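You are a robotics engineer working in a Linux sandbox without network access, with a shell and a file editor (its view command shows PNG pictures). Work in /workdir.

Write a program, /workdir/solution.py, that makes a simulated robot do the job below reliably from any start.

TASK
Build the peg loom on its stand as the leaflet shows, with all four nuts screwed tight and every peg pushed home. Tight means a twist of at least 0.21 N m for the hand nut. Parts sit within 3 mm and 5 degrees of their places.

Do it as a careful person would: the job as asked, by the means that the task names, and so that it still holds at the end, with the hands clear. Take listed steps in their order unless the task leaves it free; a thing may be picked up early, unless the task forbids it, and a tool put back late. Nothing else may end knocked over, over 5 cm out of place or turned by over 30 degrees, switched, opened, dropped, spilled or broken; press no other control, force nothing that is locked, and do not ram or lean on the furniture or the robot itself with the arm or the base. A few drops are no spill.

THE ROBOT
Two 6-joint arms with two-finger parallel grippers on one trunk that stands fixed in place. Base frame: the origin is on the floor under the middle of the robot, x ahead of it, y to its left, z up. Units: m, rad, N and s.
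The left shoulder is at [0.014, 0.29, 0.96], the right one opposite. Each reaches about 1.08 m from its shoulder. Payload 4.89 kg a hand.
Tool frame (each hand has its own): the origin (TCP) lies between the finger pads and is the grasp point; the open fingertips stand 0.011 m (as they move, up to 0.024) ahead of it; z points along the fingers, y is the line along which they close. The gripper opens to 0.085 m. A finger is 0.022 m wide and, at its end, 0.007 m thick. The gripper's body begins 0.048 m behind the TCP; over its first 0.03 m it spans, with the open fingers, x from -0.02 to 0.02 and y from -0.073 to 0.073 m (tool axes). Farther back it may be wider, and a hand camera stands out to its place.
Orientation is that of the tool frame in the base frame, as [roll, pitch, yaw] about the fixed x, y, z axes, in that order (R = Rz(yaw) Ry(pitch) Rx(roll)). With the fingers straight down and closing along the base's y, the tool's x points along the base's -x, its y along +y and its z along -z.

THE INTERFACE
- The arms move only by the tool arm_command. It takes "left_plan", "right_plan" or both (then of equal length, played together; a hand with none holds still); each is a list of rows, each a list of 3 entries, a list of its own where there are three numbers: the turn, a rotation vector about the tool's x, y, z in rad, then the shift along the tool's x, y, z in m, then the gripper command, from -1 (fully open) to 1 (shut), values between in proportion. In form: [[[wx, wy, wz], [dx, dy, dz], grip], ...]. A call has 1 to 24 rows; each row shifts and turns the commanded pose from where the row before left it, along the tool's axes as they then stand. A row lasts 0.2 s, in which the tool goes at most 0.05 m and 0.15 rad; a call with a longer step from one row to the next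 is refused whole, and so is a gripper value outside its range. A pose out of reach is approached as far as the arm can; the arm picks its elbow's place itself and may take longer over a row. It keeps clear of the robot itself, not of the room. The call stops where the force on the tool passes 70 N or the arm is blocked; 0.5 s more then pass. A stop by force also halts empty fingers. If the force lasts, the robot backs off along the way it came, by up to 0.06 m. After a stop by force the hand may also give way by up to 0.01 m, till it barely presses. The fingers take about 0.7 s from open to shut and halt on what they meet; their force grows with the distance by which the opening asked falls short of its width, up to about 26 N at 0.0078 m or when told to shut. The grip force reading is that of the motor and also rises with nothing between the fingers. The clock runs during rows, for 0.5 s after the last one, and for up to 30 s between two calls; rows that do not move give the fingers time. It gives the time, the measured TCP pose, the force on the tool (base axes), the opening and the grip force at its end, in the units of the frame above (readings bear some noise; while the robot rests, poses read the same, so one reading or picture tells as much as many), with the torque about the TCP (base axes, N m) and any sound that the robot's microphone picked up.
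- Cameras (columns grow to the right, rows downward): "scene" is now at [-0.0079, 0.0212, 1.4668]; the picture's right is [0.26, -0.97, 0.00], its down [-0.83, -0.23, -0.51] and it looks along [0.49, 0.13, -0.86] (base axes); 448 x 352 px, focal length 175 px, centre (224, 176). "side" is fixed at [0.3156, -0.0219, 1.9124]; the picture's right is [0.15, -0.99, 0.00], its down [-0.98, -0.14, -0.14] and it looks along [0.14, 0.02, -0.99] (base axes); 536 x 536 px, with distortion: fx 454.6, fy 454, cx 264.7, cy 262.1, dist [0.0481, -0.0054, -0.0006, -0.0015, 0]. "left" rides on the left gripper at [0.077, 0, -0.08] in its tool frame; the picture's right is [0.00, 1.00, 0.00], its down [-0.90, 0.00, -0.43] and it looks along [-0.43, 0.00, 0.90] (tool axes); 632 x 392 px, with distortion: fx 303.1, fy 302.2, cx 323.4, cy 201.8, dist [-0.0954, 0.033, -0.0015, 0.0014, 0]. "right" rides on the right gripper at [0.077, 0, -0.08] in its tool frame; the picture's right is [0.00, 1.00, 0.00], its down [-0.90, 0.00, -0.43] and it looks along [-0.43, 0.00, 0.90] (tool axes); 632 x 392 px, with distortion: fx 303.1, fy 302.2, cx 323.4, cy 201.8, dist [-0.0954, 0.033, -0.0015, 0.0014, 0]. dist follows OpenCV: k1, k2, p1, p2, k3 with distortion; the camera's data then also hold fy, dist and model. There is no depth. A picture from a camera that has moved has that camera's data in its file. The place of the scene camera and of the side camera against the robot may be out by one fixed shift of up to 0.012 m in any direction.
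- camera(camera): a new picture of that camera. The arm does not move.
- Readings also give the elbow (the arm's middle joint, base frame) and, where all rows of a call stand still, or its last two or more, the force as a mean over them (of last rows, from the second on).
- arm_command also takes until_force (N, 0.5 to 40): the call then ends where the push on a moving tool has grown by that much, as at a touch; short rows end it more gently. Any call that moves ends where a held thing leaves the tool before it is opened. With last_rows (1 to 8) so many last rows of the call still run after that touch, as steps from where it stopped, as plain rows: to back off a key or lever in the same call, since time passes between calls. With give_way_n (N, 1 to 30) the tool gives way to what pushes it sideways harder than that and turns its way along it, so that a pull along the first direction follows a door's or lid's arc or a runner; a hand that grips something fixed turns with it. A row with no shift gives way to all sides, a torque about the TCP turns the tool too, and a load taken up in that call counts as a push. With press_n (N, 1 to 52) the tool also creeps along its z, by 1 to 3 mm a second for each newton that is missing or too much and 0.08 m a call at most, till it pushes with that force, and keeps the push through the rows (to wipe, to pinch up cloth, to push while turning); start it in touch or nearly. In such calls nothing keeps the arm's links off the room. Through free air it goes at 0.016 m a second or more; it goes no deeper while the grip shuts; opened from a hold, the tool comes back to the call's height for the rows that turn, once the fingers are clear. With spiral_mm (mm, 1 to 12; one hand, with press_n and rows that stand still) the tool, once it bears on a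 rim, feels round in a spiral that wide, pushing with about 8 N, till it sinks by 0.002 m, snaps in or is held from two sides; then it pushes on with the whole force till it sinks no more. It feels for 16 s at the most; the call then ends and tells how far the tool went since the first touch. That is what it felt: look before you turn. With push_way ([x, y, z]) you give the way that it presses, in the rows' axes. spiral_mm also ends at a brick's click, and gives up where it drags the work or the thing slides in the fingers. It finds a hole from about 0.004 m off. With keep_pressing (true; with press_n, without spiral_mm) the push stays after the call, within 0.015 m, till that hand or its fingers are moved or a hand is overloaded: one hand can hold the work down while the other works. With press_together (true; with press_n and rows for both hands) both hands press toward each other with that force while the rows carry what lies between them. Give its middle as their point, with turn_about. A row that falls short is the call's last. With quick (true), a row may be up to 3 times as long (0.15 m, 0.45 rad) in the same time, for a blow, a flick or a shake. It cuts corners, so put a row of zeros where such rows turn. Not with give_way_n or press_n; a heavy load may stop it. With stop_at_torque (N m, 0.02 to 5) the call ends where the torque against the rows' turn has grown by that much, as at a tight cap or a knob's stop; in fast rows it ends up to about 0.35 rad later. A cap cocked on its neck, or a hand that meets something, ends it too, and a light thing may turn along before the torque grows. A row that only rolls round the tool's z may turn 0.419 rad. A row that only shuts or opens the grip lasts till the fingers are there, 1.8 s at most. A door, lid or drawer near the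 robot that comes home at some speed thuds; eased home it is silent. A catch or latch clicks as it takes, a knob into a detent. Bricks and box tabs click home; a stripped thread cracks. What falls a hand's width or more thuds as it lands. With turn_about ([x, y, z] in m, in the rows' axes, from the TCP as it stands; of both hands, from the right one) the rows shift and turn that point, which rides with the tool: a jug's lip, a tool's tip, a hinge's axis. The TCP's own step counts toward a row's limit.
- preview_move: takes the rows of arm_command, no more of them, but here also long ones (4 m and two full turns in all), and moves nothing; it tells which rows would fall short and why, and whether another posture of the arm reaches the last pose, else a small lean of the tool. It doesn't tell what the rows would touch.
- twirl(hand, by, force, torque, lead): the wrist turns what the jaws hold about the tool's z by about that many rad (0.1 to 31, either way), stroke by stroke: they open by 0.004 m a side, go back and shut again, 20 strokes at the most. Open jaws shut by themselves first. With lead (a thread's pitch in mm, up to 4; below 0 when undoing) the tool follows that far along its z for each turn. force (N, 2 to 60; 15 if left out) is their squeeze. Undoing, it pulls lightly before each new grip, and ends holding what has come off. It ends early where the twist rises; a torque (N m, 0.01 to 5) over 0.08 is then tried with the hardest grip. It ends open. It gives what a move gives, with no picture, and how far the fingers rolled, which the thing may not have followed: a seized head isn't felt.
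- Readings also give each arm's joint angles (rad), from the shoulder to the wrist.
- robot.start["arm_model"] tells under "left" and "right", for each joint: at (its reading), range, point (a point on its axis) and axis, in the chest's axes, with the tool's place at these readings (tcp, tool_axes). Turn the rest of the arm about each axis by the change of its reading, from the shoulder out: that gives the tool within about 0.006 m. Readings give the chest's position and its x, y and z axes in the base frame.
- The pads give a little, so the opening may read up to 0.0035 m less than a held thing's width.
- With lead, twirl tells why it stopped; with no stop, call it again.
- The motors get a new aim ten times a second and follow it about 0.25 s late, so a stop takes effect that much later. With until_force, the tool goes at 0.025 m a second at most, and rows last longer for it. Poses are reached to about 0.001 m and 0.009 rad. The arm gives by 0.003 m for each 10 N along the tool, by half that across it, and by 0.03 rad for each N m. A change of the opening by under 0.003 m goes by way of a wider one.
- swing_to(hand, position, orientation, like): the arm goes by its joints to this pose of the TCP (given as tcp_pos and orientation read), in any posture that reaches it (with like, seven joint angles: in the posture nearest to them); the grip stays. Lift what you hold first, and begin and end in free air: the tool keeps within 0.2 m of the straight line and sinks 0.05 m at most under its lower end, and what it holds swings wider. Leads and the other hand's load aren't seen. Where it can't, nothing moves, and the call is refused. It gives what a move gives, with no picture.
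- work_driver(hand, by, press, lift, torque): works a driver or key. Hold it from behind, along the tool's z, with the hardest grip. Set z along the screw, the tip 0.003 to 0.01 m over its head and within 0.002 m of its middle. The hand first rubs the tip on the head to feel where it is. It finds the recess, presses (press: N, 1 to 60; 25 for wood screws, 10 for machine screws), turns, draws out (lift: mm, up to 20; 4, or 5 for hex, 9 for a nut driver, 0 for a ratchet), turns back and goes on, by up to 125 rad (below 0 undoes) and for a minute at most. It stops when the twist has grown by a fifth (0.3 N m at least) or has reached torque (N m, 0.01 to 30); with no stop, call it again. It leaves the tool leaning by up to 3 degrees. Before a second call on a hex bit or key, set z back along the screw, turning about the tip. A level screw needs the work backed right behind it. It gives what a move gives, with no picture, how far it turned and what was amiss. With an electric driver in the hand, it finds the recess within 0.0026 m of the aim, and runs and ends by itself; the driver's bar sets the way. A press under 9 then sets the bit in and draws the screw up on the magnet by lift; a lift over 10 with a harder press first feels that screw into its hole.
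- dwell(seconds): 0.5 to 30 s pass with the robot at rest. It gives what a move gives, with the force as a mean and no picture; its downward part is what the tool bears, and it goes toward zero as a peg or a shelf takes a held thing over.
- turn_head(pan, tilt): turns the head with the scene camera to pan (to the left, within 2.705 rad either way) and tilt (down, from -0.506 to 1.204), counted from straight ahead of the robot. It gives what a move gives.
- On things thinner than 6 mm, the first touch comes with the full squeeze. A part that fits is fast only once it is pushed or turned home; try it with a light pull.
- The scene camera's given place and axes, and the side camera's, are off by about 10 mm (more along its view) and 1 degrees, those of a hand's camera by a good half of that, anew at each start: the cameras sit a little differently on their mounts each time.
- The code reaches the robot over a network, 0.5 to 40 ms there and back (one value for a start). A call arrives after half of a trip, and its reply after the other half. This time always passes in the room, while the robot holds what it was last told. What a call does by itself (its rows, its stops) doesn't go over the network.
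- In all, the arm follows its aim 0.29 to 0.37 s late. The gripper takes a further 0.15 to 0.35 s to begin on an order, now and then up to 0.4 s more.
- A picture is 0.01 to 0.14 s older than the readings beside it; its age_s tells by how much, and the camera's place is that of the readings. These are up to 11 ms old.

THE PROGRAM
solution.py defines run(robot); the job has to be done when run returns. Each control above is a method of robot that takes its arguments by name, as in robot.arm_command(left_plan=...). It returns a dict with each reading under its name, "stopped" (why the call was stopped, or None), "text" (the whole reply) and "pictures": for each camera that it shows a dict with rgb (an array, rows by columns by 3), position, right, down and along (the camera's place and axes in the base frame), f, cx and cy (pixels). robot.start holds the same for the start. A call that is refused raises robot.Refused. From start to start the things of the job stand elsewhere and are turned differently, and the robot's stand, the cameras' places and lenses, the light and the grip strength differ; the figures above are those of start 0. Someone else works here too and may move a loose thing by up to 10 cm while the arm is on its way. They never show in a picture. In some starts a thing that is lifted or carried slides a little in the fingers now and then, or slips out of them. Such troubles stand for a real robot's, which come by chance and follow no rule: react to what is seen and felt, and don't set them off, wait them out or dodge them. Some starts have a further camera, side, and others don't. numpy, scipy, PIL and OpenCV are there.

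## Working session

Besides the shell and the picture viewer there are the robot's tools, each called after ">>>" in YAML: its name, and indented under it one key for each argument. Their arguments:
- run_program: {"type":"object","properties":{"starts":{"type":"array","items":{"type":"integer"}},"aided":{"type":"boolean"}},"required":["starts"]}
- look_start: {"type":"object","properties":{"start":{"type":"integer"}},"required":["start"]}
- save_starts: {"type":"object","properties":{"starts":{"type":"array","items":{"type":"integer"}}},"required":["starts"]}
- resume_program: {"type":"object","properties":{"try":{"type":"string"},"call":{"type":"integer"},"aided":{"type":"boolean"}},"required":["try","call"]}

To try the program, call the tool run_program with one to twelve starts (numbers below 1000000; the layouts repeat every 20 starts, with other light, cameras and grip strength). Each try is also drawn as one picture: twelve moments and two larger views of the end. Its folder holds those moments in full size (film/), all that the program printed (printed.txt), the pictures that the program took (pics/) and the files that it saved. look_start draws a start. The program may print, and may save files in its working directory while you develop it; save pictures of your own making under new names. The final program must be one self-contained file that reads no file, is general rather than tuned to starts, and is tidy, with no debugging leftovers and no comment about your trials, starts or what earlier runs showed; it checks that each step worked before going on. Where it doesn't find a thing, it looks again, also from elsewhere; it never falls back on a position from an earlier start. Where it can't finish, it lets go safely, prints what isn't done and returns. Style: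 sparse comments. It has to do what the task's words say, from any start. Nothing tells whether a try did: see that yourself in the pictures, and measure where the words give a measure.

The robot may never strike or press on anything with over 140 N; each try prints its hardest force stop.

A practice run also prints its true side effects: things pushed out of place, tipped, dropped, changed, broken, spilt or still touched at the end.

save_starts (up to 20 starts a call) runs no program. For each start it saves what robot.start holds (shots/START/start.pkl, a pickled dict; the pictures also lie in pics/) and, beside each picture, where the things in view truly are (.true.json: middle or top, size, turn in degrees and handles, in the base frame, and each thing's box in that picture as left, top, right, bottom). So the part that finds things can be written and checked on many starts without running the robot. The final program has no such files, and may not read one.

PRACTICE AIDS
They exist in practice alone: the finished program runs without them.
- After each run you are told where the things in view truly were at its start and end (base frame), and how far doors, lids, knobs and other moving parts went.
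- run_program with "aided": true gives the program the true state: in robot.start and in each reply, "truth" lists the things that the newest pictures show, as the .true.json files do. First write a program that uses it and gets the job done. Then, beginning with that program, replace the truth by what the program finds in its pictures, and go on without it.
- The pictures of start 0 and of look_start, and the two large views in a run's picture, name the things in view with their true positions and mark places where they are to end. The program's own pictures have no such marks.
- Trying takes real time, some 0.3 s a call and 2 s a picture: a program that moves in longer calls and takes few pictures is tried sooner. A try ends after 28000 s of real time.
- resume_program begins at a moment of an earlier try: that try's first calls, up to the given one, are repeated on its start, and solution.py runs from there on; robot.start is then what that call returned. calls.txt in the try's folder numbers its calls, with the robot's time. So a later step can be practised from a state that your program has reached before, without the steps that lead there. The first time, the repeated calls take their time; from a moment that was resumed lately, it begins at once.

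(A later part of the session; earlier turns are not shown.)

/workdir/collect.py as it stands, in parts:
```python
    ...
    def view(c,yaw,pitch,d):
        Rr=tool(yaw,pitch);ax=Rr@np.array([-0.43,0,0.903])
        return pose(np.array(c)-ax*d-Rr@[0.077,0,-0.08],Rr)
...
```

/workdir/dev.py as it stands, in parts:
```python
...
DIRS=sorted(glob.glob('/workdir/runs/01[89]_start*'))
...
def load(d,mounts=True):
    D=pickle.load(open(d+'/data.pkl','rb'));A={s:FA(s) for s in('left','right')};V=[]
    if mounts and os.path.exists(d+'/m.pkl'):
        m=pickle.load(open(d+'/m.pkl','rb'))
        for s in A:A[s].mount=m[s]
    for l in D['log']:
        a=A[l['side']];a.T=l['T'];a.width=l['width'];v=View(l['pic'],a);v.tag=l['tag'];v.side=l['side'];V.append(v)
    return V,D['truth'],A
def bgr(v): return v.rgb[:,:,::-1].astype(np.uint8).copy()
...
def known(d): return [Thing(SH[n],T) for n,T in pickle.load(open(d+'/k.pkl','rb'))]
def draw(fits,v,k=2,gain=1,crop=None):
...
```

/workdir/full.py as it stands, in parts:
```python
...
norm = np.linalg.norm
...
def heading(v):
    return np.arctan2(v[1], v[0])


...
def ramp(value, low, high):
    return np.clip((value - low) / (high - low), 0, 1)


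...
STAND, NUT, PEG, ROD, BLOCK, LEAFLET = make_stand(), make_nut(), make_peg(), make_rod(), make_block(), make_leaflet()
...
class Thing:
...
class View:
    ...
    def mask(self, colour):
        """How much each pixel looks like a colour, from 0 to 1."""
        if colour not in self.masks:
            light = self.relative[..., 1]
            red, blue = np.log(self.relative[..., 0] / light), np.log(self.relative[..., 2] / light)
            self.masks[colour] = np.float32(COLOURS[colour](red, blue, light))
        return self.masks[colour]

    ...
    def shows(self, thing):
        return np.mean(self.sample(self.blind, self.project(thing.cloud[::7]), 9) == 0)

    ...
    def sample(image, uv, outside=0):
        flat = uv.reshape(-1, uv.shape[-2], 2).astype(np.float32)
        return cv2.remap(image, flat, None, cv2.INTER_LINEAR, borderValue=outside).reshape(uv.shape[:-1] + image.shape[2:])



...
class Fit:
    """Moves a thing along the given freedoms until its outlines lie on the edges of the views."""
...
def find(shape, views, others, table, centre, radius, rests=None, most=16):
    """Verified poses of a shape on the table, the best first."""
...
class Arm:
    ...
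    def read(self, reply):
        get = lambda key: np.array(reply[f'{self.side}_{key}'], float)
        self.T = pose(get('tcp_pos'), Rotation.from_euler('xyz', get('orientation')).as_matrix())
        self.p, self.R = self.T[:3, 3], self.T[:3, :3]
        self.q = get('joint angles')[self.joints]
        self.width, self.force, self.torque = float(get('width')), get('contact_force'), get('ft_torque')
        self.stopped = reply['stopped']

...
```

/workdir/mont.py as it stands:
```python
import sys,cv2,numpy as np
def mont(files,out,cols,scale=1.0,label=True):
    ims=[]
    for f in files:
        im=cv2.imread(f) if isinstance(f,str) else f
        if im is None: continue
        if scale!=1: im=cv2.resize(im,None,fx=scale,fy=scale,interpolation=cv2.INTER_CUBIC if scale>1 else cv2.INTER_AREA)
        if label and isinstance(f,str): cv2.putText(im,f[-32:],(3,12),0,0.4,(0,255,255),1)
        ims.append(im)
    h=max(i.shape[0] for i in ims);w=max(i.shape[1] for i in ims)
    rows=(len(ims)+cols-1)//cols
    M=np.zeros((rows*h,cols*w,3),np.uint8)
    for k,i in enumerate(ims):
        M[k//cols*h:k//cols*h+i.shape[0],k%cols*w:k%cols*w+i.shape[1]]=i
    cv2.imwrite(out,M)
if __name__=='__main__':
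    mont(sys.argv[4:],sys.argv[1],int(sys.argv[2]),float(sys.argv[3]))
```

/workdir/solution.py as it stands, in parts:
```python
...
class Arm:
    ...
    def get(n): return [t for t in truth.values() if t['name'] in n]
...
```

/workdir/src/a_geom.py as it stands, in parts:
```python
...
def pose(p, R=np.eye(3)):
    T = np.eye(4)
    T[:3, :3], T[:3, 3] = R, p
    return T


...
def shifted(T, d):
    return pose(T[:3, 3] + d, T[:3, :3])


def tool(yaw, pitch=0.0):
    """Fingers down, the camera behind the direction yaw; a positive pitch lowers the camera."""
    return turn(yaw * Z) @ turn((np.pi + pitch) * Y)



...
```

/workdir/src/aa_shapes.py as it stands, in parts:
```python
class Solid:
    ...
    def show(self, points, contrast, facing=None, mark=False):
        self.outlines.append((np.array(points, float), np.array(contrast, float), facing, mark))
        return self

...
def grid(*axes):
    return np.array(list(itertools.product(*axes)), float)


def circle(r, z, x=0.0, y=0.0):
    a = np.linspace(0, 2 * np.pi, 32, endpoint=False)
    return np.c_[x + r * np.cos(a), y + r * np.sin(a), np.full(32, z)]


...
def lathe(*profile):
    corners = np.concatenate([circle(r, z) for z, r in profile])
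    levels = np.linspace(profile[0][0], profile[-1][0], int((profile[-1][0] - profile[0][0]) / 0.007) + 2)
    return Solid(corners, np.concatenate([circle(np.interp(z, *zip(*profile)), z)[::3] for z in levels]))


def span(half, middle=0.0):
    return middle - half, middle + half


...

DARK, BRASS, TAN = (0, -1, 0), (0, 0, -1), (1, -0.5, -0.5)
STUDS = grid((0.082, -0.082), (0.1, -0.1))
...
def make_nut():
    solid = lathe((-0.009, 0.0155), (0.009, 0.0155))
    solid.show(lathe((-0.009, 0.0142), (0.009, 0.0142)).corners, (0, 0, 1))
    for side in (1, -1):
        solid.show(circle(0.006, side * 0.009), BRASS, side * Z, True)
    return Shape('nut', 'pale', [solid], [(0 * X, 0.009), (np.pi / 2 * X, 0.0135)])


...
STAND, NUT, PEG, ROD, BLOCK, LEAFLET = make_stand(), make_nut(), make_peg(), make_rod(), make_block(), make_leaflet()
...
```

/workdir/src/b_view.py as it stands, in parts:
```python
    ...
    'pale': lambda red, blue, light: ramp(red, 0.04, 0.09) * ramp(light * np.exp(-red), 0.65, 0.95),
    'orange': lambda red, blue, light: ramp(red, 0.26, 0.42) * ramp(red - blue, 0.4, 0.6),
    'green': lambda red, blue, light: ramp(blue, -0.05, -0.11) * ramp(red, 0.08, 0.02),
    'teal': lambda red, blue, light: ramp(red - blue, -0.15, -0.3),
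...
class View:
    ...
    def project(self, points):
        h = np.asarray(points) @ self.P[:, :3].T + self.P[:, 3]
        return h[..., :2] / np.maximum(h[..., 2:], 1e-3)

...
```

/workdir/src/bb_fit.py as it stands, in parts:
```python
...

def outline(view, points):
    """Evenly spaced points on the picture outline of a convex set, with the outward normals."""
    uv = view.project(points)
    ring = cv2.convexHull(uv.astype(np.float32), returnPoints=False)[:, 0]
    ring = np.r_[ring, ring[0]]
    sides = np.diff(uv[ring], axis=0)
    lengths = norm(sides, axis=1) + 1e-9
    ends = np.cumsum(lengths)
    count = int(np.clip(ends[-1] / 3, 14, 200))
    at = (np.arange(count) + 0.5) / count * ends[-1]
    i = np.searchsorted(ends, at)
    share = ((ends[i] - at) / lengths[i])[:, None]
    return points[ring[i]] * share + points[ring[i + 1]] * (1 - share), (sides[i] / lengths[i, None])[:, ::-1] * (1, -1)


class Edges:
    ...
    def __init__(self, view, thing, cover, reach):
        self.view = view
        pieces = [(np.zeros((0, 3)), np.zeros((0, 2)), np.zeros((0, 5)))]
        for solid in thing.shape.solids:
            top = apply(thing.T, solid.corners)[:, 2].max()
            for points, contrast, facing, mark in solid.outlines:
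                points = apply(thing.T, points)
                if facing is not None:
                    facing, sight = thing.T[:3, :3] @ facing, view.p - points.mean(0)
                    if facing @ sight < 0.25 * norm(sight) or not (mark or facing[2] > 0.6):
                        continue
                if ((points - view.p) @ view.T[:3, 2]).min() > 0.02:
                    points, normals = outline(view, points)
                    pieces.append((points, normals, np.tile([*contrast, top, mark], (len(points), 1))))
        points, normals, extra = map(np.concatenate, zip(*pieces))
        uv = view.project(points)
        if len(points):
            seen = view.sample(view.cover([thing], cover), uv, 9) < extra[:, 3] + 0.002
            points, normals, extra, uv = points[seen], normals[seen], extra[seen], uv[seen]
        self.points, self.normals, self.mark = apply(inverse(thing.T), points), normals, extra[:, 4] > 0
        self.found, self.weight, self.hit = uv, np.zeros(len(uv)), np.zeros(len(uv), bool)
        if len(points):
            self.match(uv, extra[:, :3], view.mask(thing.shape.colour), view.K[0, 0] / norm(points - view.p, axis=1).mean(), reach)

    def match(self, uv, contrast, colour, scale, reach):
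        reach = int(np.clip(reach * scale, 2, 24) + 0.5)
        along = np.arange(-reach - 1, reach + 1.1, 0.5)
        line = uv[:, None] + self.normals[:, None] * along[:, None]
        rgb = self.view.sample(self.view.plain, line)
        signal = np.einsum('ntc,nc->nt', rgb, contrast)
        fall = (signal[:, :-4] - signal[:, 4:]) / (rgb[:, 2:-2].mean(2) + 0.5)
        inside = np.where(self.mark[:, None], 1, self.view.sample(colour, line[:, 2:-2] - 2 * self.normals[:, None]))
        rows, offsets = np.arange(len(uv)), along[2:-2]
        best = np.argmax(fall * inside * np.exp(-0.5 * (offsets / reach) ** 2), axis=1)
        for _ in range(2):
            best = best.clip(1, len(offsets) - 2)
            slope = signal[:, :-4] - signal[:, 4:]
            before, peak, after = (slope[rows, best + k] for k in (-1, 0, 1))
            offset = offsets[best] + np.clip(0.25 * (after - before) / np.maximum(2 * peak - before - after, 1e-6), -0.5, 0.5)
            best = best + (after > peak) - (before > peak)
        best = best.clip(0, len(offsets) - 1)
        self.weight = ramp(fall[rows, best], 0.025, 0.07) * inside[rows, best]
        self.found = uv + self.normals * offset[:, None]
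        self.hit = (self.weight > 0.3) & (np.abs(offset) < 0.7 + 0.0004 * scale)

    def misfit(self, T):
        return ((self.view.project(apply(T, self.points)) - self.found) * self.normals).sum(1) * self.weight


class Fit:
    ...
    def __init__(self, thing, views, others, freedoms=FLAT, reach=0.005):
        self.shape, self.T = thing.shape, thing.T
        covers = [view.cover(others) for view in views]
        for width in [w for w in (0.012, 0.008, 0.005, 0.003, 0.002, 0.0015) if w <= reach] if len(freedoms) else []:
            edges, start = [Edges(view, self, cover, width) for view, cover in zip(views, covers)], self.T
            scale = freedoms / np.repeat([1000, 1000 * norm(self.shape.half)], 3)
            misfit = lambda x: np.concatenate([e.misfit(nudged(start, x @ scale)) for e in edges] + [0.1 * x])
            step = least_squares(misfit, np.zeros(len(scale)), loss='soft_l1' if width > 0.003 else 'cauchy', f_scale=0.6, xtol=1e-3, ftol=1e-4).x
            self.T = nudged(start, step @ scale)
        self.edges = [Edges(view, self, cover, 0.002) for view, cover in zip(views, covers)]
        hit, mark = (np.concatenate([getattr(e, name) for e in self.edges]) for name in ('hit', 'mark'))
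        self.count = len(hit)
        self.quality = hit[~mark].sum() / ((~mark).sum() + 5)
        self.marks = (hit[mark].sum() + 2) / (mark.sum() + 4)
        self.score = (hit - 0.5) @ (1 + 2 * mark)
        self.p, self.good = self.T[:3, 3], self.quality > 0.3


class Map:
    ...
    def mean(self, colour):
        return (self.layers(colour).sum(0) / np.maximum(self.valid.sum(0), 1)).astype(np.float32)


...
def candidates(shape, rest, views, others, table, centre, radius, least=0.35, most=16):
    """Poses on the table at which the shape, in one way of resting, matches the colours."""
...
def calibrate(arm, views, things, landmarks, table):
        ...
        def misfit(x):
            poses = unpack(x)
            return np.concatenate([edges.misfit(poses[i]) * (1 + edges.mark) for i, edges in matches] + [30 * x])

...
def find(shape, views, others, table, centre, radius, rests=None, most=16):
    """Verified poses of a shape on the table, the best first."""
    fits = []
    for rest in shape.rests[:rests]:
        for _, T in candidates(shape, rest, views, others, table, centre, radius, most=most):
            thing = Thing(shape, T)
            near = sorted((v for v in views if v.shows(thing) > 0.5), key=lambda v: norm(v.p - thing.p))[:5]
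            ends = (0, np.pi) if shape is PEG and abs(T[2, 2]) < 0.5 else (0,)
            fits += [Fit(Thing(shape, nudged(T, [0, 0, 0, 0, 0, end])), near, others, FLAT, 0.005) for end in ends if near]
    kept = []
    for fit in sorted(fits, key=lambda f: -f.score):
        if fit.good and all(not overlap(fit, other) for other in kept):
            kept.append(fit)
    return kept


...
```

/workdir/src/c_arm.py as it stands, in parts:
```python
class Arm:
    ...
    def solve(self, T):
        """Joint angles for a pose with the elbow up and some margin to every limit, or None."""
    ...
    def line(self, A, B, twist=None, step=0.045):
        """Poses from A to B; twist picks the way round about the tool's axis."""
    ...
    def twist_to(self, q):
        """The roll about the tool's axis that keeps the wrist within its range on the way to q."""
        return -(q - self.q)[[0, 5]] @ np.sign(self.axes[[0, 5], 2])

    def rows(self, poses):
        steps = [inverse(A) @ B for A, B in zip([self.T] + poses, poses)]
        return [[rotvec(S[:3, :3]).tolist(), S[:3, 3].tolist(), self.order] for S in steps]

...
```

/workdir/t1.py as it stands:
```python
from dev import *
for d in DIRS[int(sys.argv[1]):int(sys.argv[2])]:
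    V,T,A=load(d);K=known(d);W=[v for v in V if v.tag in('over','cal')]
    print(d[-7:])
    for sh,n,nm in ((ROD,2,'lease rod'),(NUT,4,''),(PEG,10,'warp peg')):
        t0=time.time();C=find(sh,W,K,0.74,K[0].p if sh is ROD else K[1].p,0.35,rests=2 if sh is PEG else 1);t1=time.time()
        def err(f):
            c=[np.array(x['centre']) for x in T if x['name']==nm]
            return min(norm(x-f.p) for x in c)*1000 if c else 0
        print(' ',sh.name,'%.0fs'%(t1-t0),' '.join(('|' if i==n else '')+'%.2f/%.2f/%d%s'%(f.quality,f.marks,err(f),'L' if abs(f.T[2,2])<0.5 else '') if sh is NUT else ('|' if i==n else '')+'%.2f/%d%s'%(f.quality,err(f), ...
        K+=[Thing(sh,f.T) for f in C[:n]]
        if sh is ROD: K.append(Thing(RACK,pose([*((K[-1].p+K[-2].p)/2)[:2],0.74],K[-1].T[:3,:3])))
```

```bash
cd /workdir && cat > t4.py <<'E'
from dev import *
ims=[]
for d in DIRS[2:6]+DIRS[7:9]:
    V,T,A=load(d);K=known(d);W=[v for v in V if v.side=='right' and v.tag!='over']
    C=find(NUT,W,K,0.74,K[1].p,0.3,1)
    v,f=min(((v,f) for v in W for f in C if v.shows(Thing(NUT,f.T))>0.99),key=lambda a:norm(a[0].p-a[1].p))
    ims.append(draw([Fit(f,[v],K)],v,4,1,260))
    C=find(PEG,W,K,0.74,K[1].p,0.3,2)
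    for v,f in sorted(((v,f) for v in W for f in C if v.shows(Thing(PEG,f.T))>0.99),key=lambda a:norm(a[0].p-a[1].p))[:2]:
        g=Fit(f,[v],K);print(((g.p-f.p)*1000).round(1),round(g.quality,2),end=' ')
        ims.append(draw([g],v,4,1,260))
mont(ims,'v/a.png',6)
V,T,A=load(DIRS[2]);mont([bgr(V[0]),(V[0].mask('orange')[...,None]*[255,255,255]).astype(np.uint8)],'v/b.png',2)
a=cv2.imread('v/a.png');b=cv2.imread('v/b.png');mont([a,b],'v/a.png',1)
E
python t4.py
```

```text
[-0.1  0.2  0. ] 0.72 [-0.6  0.2  0. ] 0.69 [-0.1 -0.   0. ] 0.67 [-0.  -0.1  0. ] 0.68 [0.2 0.1 0. ] 0.61 [-0.1 -0.1  0. ] 0.68 [-0.1 -0.2  0. ] 0.7 [ 0.2 -0.1  0. ] 0.71 [-0.1 -0.2  0. ] 0.7 [-0.2  0.   0. ] 0.69 [ 0.2 -0.5  0. ] 0.69 [-0.7  0.2  0. ] 0.69 
```

View /workdir/v/a.png

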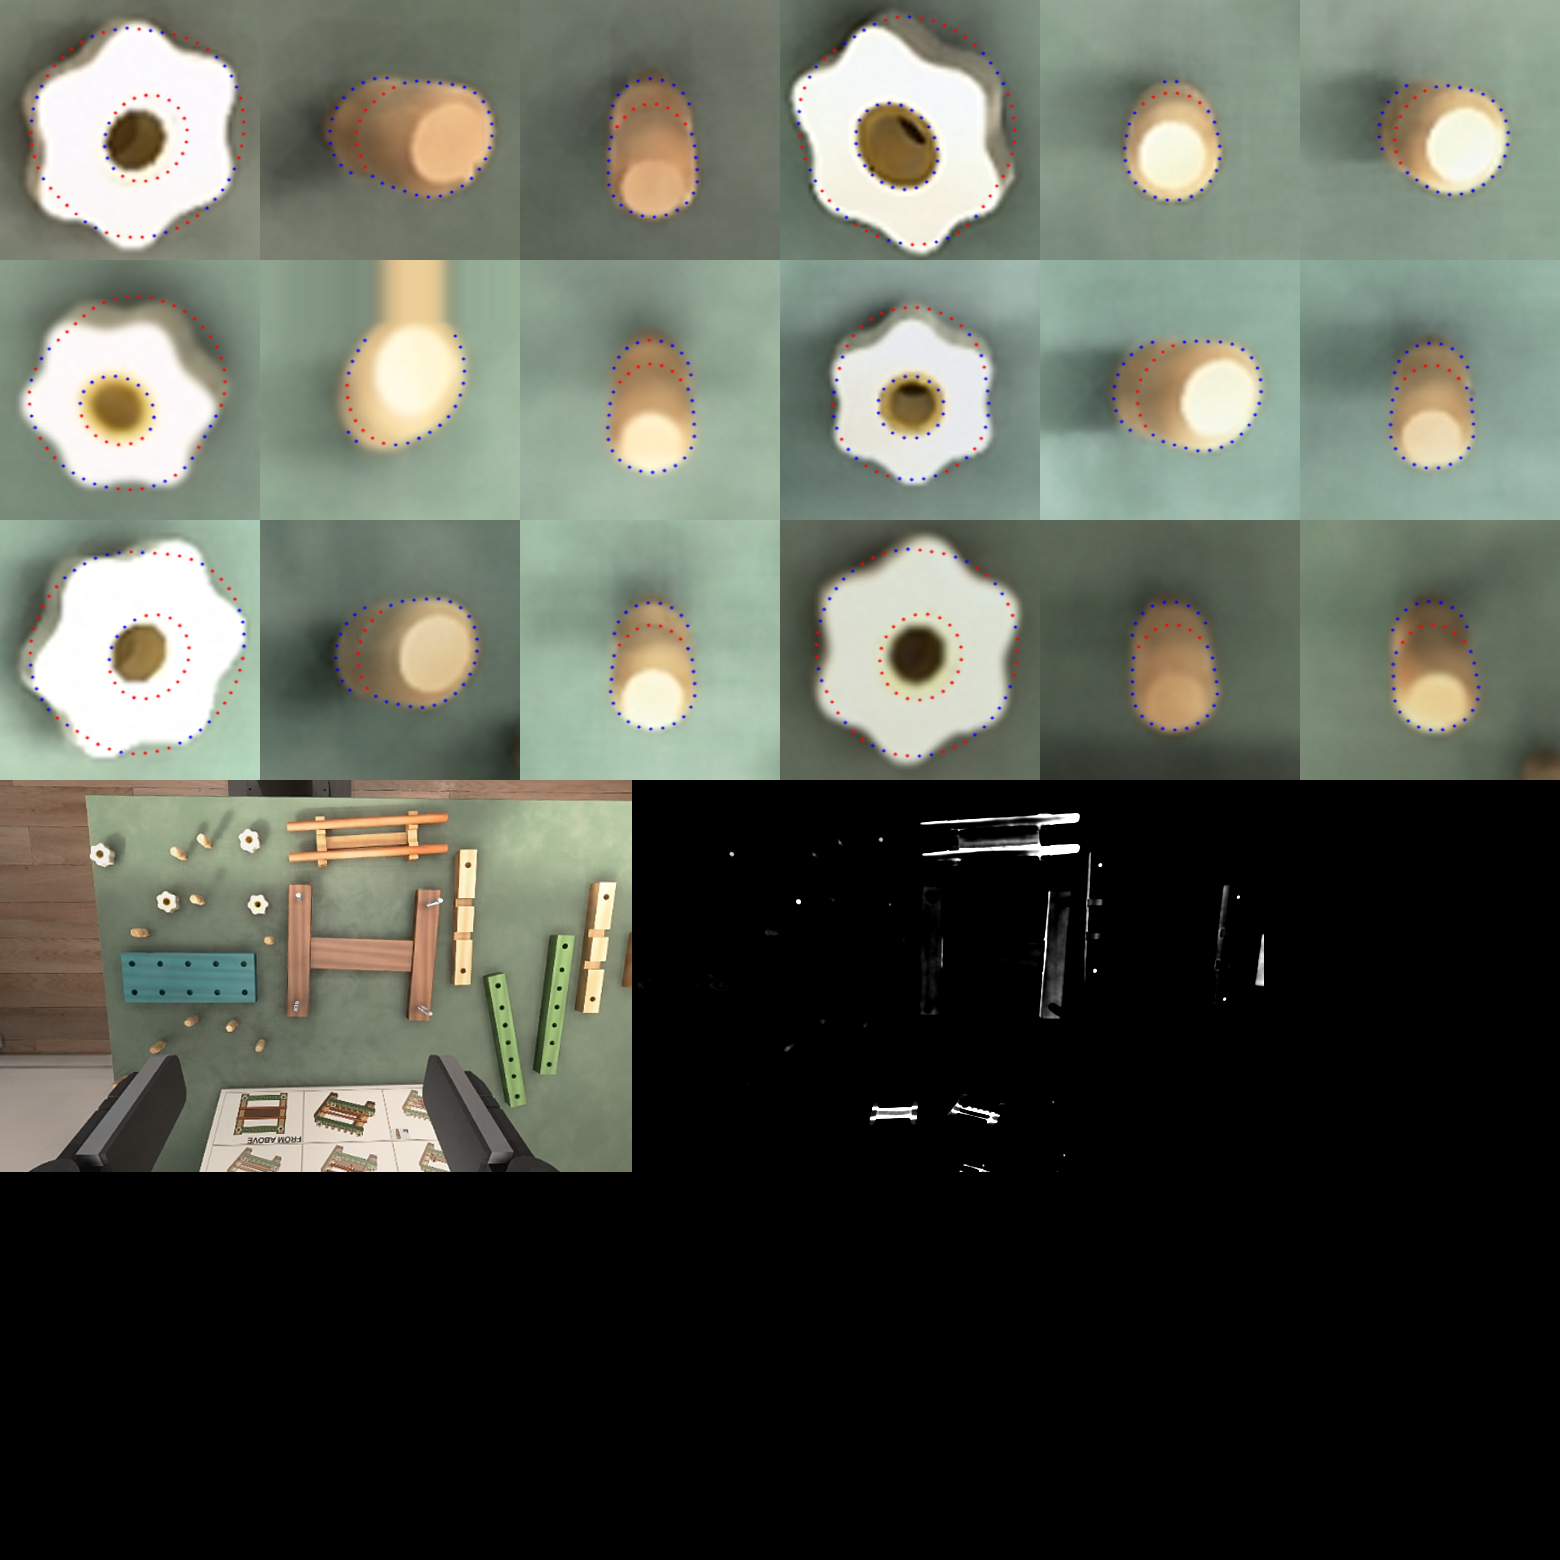

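```bash
cd /workdir && python - <<'E'
s=open('/workdir/src/aa_shapes.py').read()
s=s.replace('''    solid.show(lathe((-0.009, 0.0142), (0.009, 0.0142)).corners, (0, 0, 1))
    for side in (1, -1):
        solid.show(circle(0.006, side * 0.009), BRASS, side * Z, True)
''','''    solid.show(grid(span(0.0142), [0], span(0.009)), (0, 0, 1), Y)
    lobes = 0.0139 + 0.0016 * np.cos(np.arange(48) * np.pi / 4)
    for side in (1, -1):
        solid.show(circle(lobes, side * 0.009), (0, 0, 1), side * Z)
''').replace("BRASS, TAN = (0, -1, 0), (0, 0, -1), ","TAN = (0, -1, 0), ").replace("'orange'","'warm'")
s=s.replace("2 * np.pi, 32,","2 * np.pi, 48,").replace("np.full(32, z)","np.full(48, z)").replace("z)[::3] for z in levels","z)[::4] for z in levels")
open('/workdir/src/aa_shapes.py','w').write(s)
s=open('/workdir/src/b_view.py').read()
s=s.replace("""    'orange': lambda red, blue, light: ramp(red, 0.26, 0.42) * ramp(red - blue, 0.4, 0.6),
""","")
open('/workdir/src/b_view.py','w').write(s)
s=open('/workdir/src/bb_fit.py').read()
s=s.replace('''def outline(view, points):
    """Evenly spaced points on the picture outline of a convex set, with the outward normals."""
    uv = view.project(points)
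    ring = cv2.convexHull(uv.astype(np.float32), returnPoints=False)[:, 0]
''','''def outline(view, points, flat):
    """Evenly spaced points on the picture outline of a face or a convex solid, with the outward normals."""
    uv = view.project(points)
    ring = np.argsort(heading((uv - uv.mean(0)).T)) if flat else cv2.convexHull(uv.astype(np.float32), returnPoints=False)[:, 0]
''').replace("outline(view, points)\n","outline(view, points, facing is not None)\n")
s=s.replace("ends = (0, np.pi) if shape is PEG and abs(T[2, 2]) < 0.5 else (0,)","ends = (0, np.pi) if shape is PEG and abs(T[2, 2]) < 0.5 else (0, np.pi / 6) if shape is NUT else (0,)")
open('/workdir/src/bb_fit.py','w').write(s)
E
sed -i 's/,(PEG,10,.warp peg.))/)/' t1.py; export OMP_NUM_THREADS=1 OPENBLAS_NUM_THREADS=1; python t1.py 0 6 > /tmp/o1 2>&1 & sleep 2; python t1.py 6 12 > /tmp/o2 2>&1; wait; cat /tmp/o1 /tmp/o2 | paste - - -; cat > t4.py <<'E'
from dev import *
ims=[]
for d in DIRS[2:8]:
    V,T,A=load(d);K=known(d);W=[v for v in V if v.side=='right' and v.tag!='over']
    C=find(NUT,W,K,0.74,K[1].p,0.3,1)
    for v,f in sorted(((v,f) for v in W for f in C if v.shows(Thing(NUT,f.T))>0.99),key=lambda a:norm(a[0].p-a[1].p))[:2]:
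        g=Fit(f,[v],K);print(((g.p-f.p)*1000).round(1),round(g.quality,2),end=' ')
        ims.append(draw([g],v,4,1,260))
mont(ims,'v/a.png',6)
E
python t4.py
```

```text
start15	  rod 3s 0.95/1 0.96/0 |0.41/322	  nut 4s 0.82/0.50/0 0.70/0.50/0 0.82/0.50/0 0.71/0.50/0 |0.48/0.50/0
_start7	  rod 4s 0.94/1 0.88/0 |0.47/63 0.40/714 0.41/382	  nut 3s 0.84/0.50/0 0.84/0.50/0 0.82/0.50/0 0.79/0.50/0
start21	  rod 4s 0.84/1 0.78/1	  nut 2s 0.77/0.50/0 0.75/0.50/0 0.64/0.50/0 0.54/0.50/0
start22	  rod 4s 0.94/0 0.96/2 |0.50/371 0.40/413 0.33/151	  nut 3s 0.88/0.50/0 0.71/0.50/0 0.90/0.50/0 0.71/0.50/0
start24	  rod 3s 0.91/1 0.68/1 |0.73/85	  nut 2s 0.67/0.50/0 0.63/0.50/0 0.56/0.50/0 0.54/0.50/0
start26	  rod 3s 0.78/1 0.76/0 |0.31/347	  nut 2s 0.86/0.50/0 0.83/0.50/0 0.86/0.50/0 0.73/0.50/0
start29	  rod 4s 0.93/0 0.82/1 |0.31/365	  nut 2s 0.78/0.50/0 0.76/0.50/0 0.67/0.50/0 0.47/0.50/0
start31	  rod 4s 0.95/0 0.93/0	  nut 2s 0.74/0.50/0 0.86/0.50/0 0.73/0.50/0 0.70/0.50/0
start33	  rod 4s 0.91/1 0.93/2	  nut 2s 0.78/0.50/0 0.71/0.50/0 0.63/0.50/0 0.56/0.50/0
start34	  rod 3s 0.94/3 0.93/2 |0.61/289 0.59/40 0.42/352	  nut 2s 0.86/0.50/0 0.82/0.50/0 0.81/0.50/0 0.63/0.50/0
start37	  rod 4s 0.96/1 0.89/1	  nut 3s 0.72/0.50/0 0.77/0.50/0 0.68/0.50/0 0.66/0.50/0 |0.46/0.50/0 0.38/0.50/0
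start38	  rod 2s 0.74/0 0.70/57 |0.44/42 0.38/361	  nut 2s 0.66/0.50/0 0.63/0.50/0 0.65/0.50/0 0.62/0.50/0
[-0.2  0.   0. ] 0.41 [-0.4 -0.3  0. ] 0.66 [-0.5 -0.1  0. ] 0.8 [ 0.1 -0.6  0. ] 0.86 [-0.2  0.3  0. ] 0.83 [-0.5  0.7  0. ] 0.53 [0.2 0.3 0. ] 0.77 [-0.1  0.7  0. ] 0.63 [0.3 1.2 0. ] 0.8 [-0.2  0.4  0. ] 0.79 [-0.2 -0.1  0. ] 0.5 [0.1 0.2 0. ] 0.56 
```

View /workdir/v/a.png

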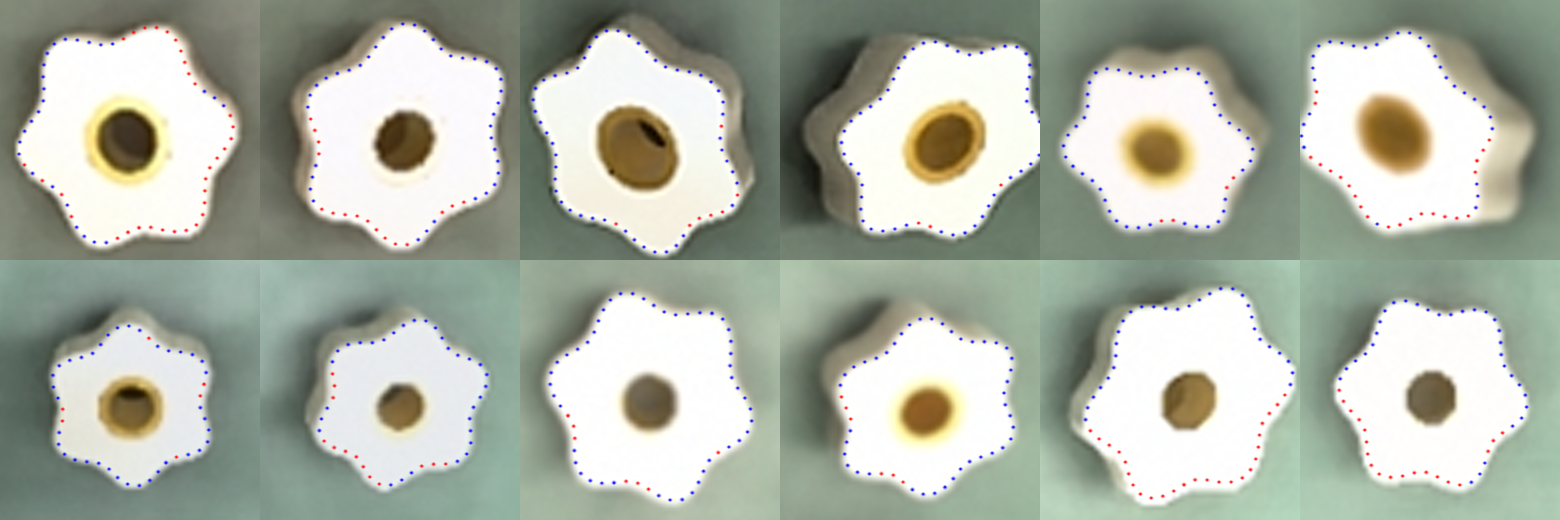

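```bash
cd /workdir && python - <<'E'
s=open('/workdir/src/aa_shapes.py').read()
s=s.replace("lobes = 0.0139","lobes = 0.0143").replace("(0, 0, 1), side * Z)\n","(0, 0, 1), side * Z).show(circle(0.005, side * 0.009), (0, -0.5, -0.5), side * Z, True)\n")
s=s.replace("lathe((-0.009, 0.0155), (0.009, 0.0155))","lathe((-0.009, 0.016), (0.009, 0.016))")
open('/workdir/src/aa_shapes.py','w').write(s)
s=open('/workdir/src/bb_fit.py').read()
s=s.replace("""        self.found = uv + self.normals * offset[:, None]
""","""        if self.bore and self.mark.any():
            # The brass ring may look light or dark, so only the bore's middle counts, not its size.
            circle = np.c_[self.normals, np.ones(len(uv))][self.mark]
            offset[self.mark] -= np.clip(np.linalg.lstsq(circle, offset[self.mark], rcond=None)[0][2], -0.0012 * scale, 0.0012 * scale)
        self.found = uv + self.normals * offset[:, None]
""").replace("        self.view = view\n","        self.view, self.bore = view, thing.shape is NUT\n")
s=s.replace("* self.normals).sum(1) * self.weight","* self.normals).sum(1) * self.weight * (1 + self.mark)").replace("edges.misfit(poses[i]) * (1 + edges.mark)","edges.misfit(poses[i])")
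open('/workdir/src/bb_fit.py','w').write(s)
E
python t4.py; cat > t5.py <<'E'
from dev import *
d=DIRS[11];V,T,A=load(d);K=known(d);W=[v for v in V if v.tag in('over','cal')]
print([x['centre'] for x in T if 'rod' in x['name']])
print([(round(s,2),P[:2,3].round(3)) for s,P in candidates(ROD,ROD.rests[0],W,K,0.74,K[0].p,0.35)])
C=find(ROD,W,K,0.74,K[0].p,0.35,1)
a=cv2.imread('v/a.png');mont([a,np.hstack([draw(C,v,0.8) for v in (V[0],V[17],V[23])])],'v/a.png',1)
E
python t5.py
```

```text
[0.  0.1 0. ] 0.44 [-0.1 -0.3  0. ] 0.84 [0. 0. 0.] 0.92 [ 0.7 -0.8  0. ] 0.92 [0.1 0.1 0. ] 0.91 [-0.2  0.1  0. ] 0.8 [0.1 0.4 0. ] 0.9 [0.1 0.4 0. ] 0.9 [0.7 1.2 0. ] 0.92 [0.4 0.2 0. ] 0.91 [0. 0. 0.] 0.84 [ 0.2 -0.1  0. ] 0.91 [[0.272, 0.217, 0.758], [0.316, 0.214, 0.758]]
[(np.float64(0.72), array([0.27 , 0.216])), (np.float64(0.69), array([0.315, 0.213])), (np.float64(0.5), array([0.267, 0.159])), (np.float64(0.47), array([ 0.381, -0.207])), (np.float64(0.44), array([0.231, 0.57 ])), (np.float64(0.43), array([0.231, 0.066])), (np.float64(0.42), array([0.231, 0.465])), (np.float64(0.42), array([0.231, 0.504])), (np.float64(0.41), array([0.231, 0.198])), (np.float64(0.41), array([0.231, 0.24 ])), (np.float64(0.41), array([0.231, 0.225])), (np.float64(0.41), array([0.321, 0.282])), (np.float64(0.4), array([ 0.777, -0.204])), (np.float64(0.4), array([ 0.831, -0.204])), (np.float64(0.39), array([0.921, 0.054])), (np.float64(0.39), array([0.693, 0.213]))]
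```

View /workdir/v/a.png

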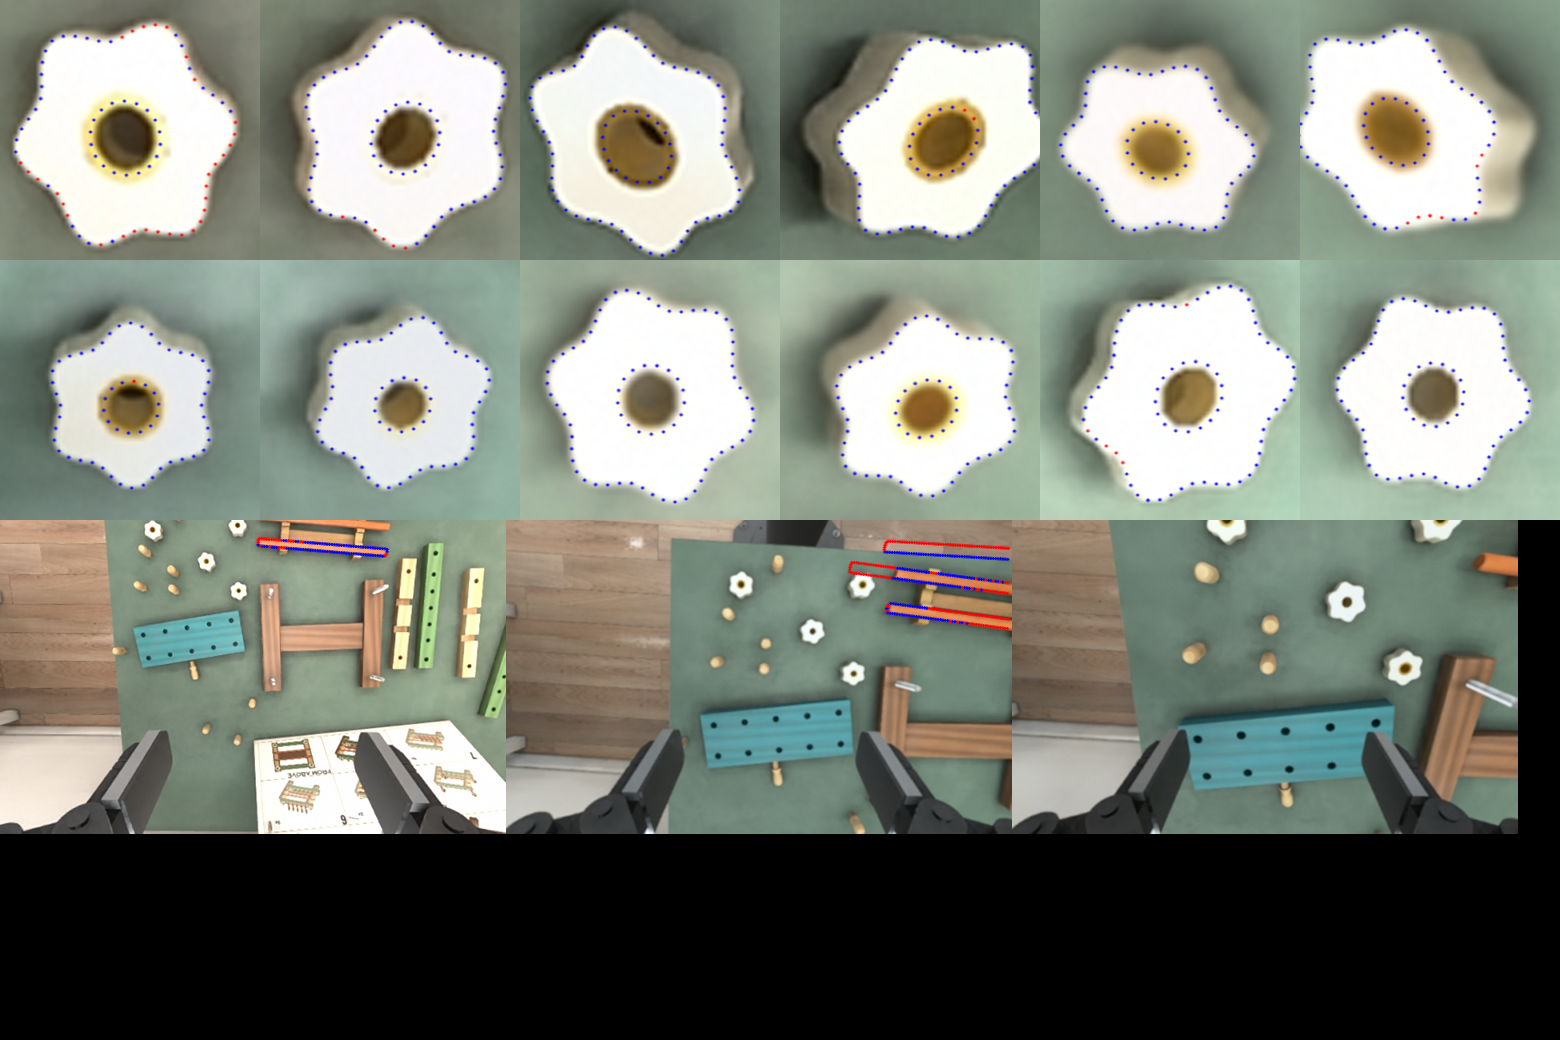

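```bash
cd /workdir && python - <<'E'
s=open('/workdir/src/bb_fit.py').read()
s=s.replace("self.score = (hit - 0.5) @ (1 + 2 * mark)","self.score = (hit - 0.5) @ (1 + 2 * mark) / (len(hit) + 20)").replace("self.quality > 0.3\n","self.quality > 0.4\n")
s=s.replace("view.mask(thing.shape.colour), view.K","view.K").replace("contrast, colour, scale, reach","contrast, scale, reach").replace("1, self.view.sample(colour, line","1, 1 - self.view.sample(self.view.mask('table'), line")
open('/workdir/src/bb_fit.py','w').write(s)
E
cat > /tmp/e.py <<'E'
import re
def run(robot):
    first=True
    for side in ('left','right'):
        a=Arm(robot,side);b=a.points[0][:2]
        for bearing in ((0.3,-0.3,-0.9,-1.25) if side=='left' else (0.6,1.2)):
            u=np.array([np.cos(bearing),np.sin(bearing)])
            for z in (0.77,0.9,1.05):
                out=[]
                for yaw in (0,0.8,1.57,3.14,-1.57,-0.8):
                    R=tool(bearing+yaw);ds=np.arange(0.44,0.17,-0.015)
                    P=[pose([*(b+u*d),z],R) for d in ds];q=a.solve(P[0])
                    if q is None: out.append(' --');continue
                    L=a.line(a.T,shifted(P[0],(1.05-z)*Z),a.twist_to(q));L=L[len(L)//4::len(L)//4+1][:3]+L[-1:]
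                    r=robot.preview_move(**{side+'_plan':a.rows(L+P)})
                    f=r.get(side+' hand would fall short')
                    if first and f: print({k:v for k,v in r.items() if k not in('pictures',)});first=False
                    m=re.findall(r'rows? (\d+)',str(f))
                    k=int(m[0])-1-len(L) if m else 99
                    ik=min([d for d,T in zip(ds,P) if a.solve(T) is not None])
                    out.append('%.2f(%.2f)'%(ds[k] if 0<=k<len(ds) else -1 if k<0 else 0,ik))
                print(side,bearing,z,*out)
E
cat src/a_geom.py src/c_arm.py /tmp/e.py > solution.py; ls runs/017* runs/013* | head -30; grep -l stop_at_torque runs/*/*.py runs/*/*/*.py 2>/dev/null | tail -3
```

```text
runs/013_start0:
calls.txt
film
film.png
log.pkl
pics
printed.txt
rec.pkl
solution.py

runs/017_start0:
calls.txt
film
film.png
log.pkl
pics
printed.txt
solution.py
runs/010_start0/solution.py
```

>>> run_program:
  starts: [7]
  aided: true

```text
start 7: the program ran to its end; ended at 16 s after 108 calls; force stops 0; side effects: none; picture: runs/020_start7/film.png
truly, at the start (base frame, m): loom stand middle [0.42, 0.282, 0.773], turned -91.0 degrees; notched rail middle [0.329, 0.44, 0.749], turned -1.0 degrees; peg bar middle [0.323, 0.506, 0.749], turned 0.0 degrees; lease rod middle [0.22, 0.263, 0.758], turned -96.0 degrees; warp peg middle [0.579, 0.164, 0.76], turned -2.0 degrees; warp peg middle [0.579, 0.069, 0.76], turned -6.0 degrees; warp peg middle [0.227, 0.006, 0.76], turned 175.0 degrees; warp peg middle [0.33, -0.133, 0.76], turned 149.0 degrees; warp peg middle [0.555, -0.015, 0.76], turned 122.0 degrees; notched rail middle [0.444, 0.575, 0.749], turned -2.0 degrees; peg bar middle [0.502, 0.634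, 0.749], turned -6.0 degrees; lease rod middle [0.264, 0.258, 0.758], turned -96.0 degrees; warp peg middle [0.638, -0.099, 0.76], turned 90.0 degrees; warp peg middle [0.213, 0.09, 0.76], turned 152.0 degrees; warp peg middle [0.564, 0.102, 0.76], turned 96.0 degrees; warp peg middle [0.345, 0.106, 0.76], turned 34.0 degrees
truly, at the end (base frame, m): loom stand middle [0.42, 0.282, 0.773], turned -91.0 degrees; notched rail middle [0.329, 0.44, 0.749], turned -1.0 degrees; peg bar middle [0.323, 0.506, 0.749], turned 0.0 degrees; lease rod middle [0.22, 0.263, 0.758], turned -96.0 degrees; warp peg middle [0.579, 0.164, 0.76], turned -2.0 degrees; warp peg middle [0.579, 0.069, 0.76], turned -6.0 degrees; warp peg middle [0.227, 0.006, 0.76], turned 175.0 degrees; warp peg middle [0.33, -0.133, 0.76], turned 149.0 degrees; warp peg middle [0.555, -0.015, 0.76], turned 122.0 degrees; notched rail middle [0.444, 0.575, 0.749], turned -2.0 degrees; peg bar middle [0.502, 0.634, 0.749], turned -6.0 degrees; lease rod middle [0.264, 0.258, 0.758], turned -96.0 degrees; warp peg middle [0.638, -0.099, 0.76], turned 90.0 degrees; warp peg middle [0.213, 0.09, 0.76], turned 152.0 degrees; warp peg middle [0.564, 0.102, 0.76], turned 96.0 degrees; warp peg middle [0.345, 0.106, 0.76], turned 34.0 degrees
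3, 0.013, 0.039], 'yaw': 122.0, 'tilt': 0, 'foot_top_z': [0.74, 0.779]}, {'name': 'notched rail', 'centre': [0.444, 0.575, 0.749], 'size': [0.21, 0.026, 0.018], 'yaw': -2.0, 'tilt': 0, 'foot_top_z': [0.74, 0.758]}, {'name': 'peg bar', 'centre': [0.502, 0.634, 0.749], 'size': [0.236, 0.028, 0.018], 'yaw': -6.0, 'tilt': 0, 'foot_top_z': [0.74, 0.758]}, {'name': 'lease rod', 'centre': [0.264, 0.258, 0.758], 'size': [0.24, 0.012, 0.012], 'yaw': -96.0, 'tilt': 0, 'foot_top_z': [0.752, 0.764]}, {'name': 'warp peg', 'centre': [0.638, -0.099, 0.76], 'size': [0.013, 0.013, 0.039], 'yaw': 90.0, 'tilt': 0, 'foot_top_z': [0.74, 0.779]}, {'name': 'warp peg', 'centre': [0.213, 0.09, 0.76], 'size': [0.013, 0.013, 0.039], 'yaw': 152.0, 'tilt': 0, 'foot_top_z': [0.74, 0.779]}, {'name': 'warp peg', 'centre': [0.564, 0.102, 0.76], 'size': [0.013, 0.013, 0.039], 'yaw': 96.0, 'tilt': 0, 'foot_top_z': [0.74, 0.779]}, {'name': 'warp peg', 'centre': [0.345, 0.106, 0.76], 'size': [0.013, 0.013, 0.039], 'yaw': 34.0, 'tilt': 0, 'foot_top_z': [0.74, 0.779]}]}
left 0.3 0.77 0.26(0.27) 0.26(0.27) 0.26(0.27) 0.26(0.27) 0.26(0.27) 0.26(0.27)
left 0.3 0.9 0.18(0.17) 0.21(0.17) 0.18(0.17) 0.18(0.17) 0.18(0.17) 0.20(0.17)
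left 0.3 1.05 0.18(0.17) 0.18(0.17) 0.18(0.17) 0.18(0.17) 0.18(0.17) 0.18(0.17)
left -0.3 0.77 0.26(0.27) 0.26(0.27) 0.26(0.27) 0.26(0.27) 0.26(0.27) 0.26(0.27)
left -0.3 0.9 0.18(0.17) 0.21(0.17) 0.18(0.17) 0.18(0.17) 0.18(0.17) 0.20(0.17)
left -0.3 1.05 0.00(0.17) 0.00(0.17) 0.00(0.17) 0.00(0.17) 0.00(0.17) 0.00(0.17)
left -0.9 0.77 0.26(0.27) 0.26(0.27) 0.26(0.27) 0.26(0.27) 0.26(0.27) 0.26(0.27)
left -0.9 0.9 0.18(0.17) 0.21(0.17) 0.18(0.17) 0.18(0.17) 0.18(0.17) 0.20(0.17)
left -0.9 1.05 0.00(0.17) 0.00(0.17) 0.00(0.17) 0.00(0.17) 0.00(0.17) 0.00(0.17)
left -1.25 0.77 0.44(0.27) 0.42(0.27) 0.41(0.27) 0.44(0.27) 0.41(0.27) 0.44(0.27)
left -1.25 0.9 0.18(0.17) 0.21(0.17) 0.18(0.17) 0.18(0.17) 0.18(0.17) 0.20(0.17)
left -1.25 1.05 0.00(0.17) 0.00(0.17) 0.00(0.17) 0.00(0.17) 0.00(0.17) 0.00(0.17)
right 0.6 0.77 0.26(0.27) 0.26(0.27) 0.26(0.27) 0.26(0.27) 0.26(0.27) 0.26(0.27)
right 0.6 0.9 0.18(0.17) 0.20(0.17) 0.18(0.17) 0.18(0.17) 0.18(0.17) 0.21(0.17)
right 0.6 1.05 0.00(0.17) 0.00(0.17) 0.00(0.17) 0.00(0.17) 0.00(0.17) 0.00(0.17)
right 1.2 0.77 0.44(0.27) 0.42(0.27) 0.36(0.27) 0.44(0.27) 0.36(0.27) 0.36(0.27)
right 1.2 0.9 0.18(0.17) 0.20(0.17) 0.18(0.17) 0.18(0.17) 0.18(0.17) 0.21(0.17)
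right 1.2 1.05 0.00(0.17) 0.00(0.17) 0.00(0.17) 0.00(0.17) 0.00(0.17) 0.00(0.17)
```

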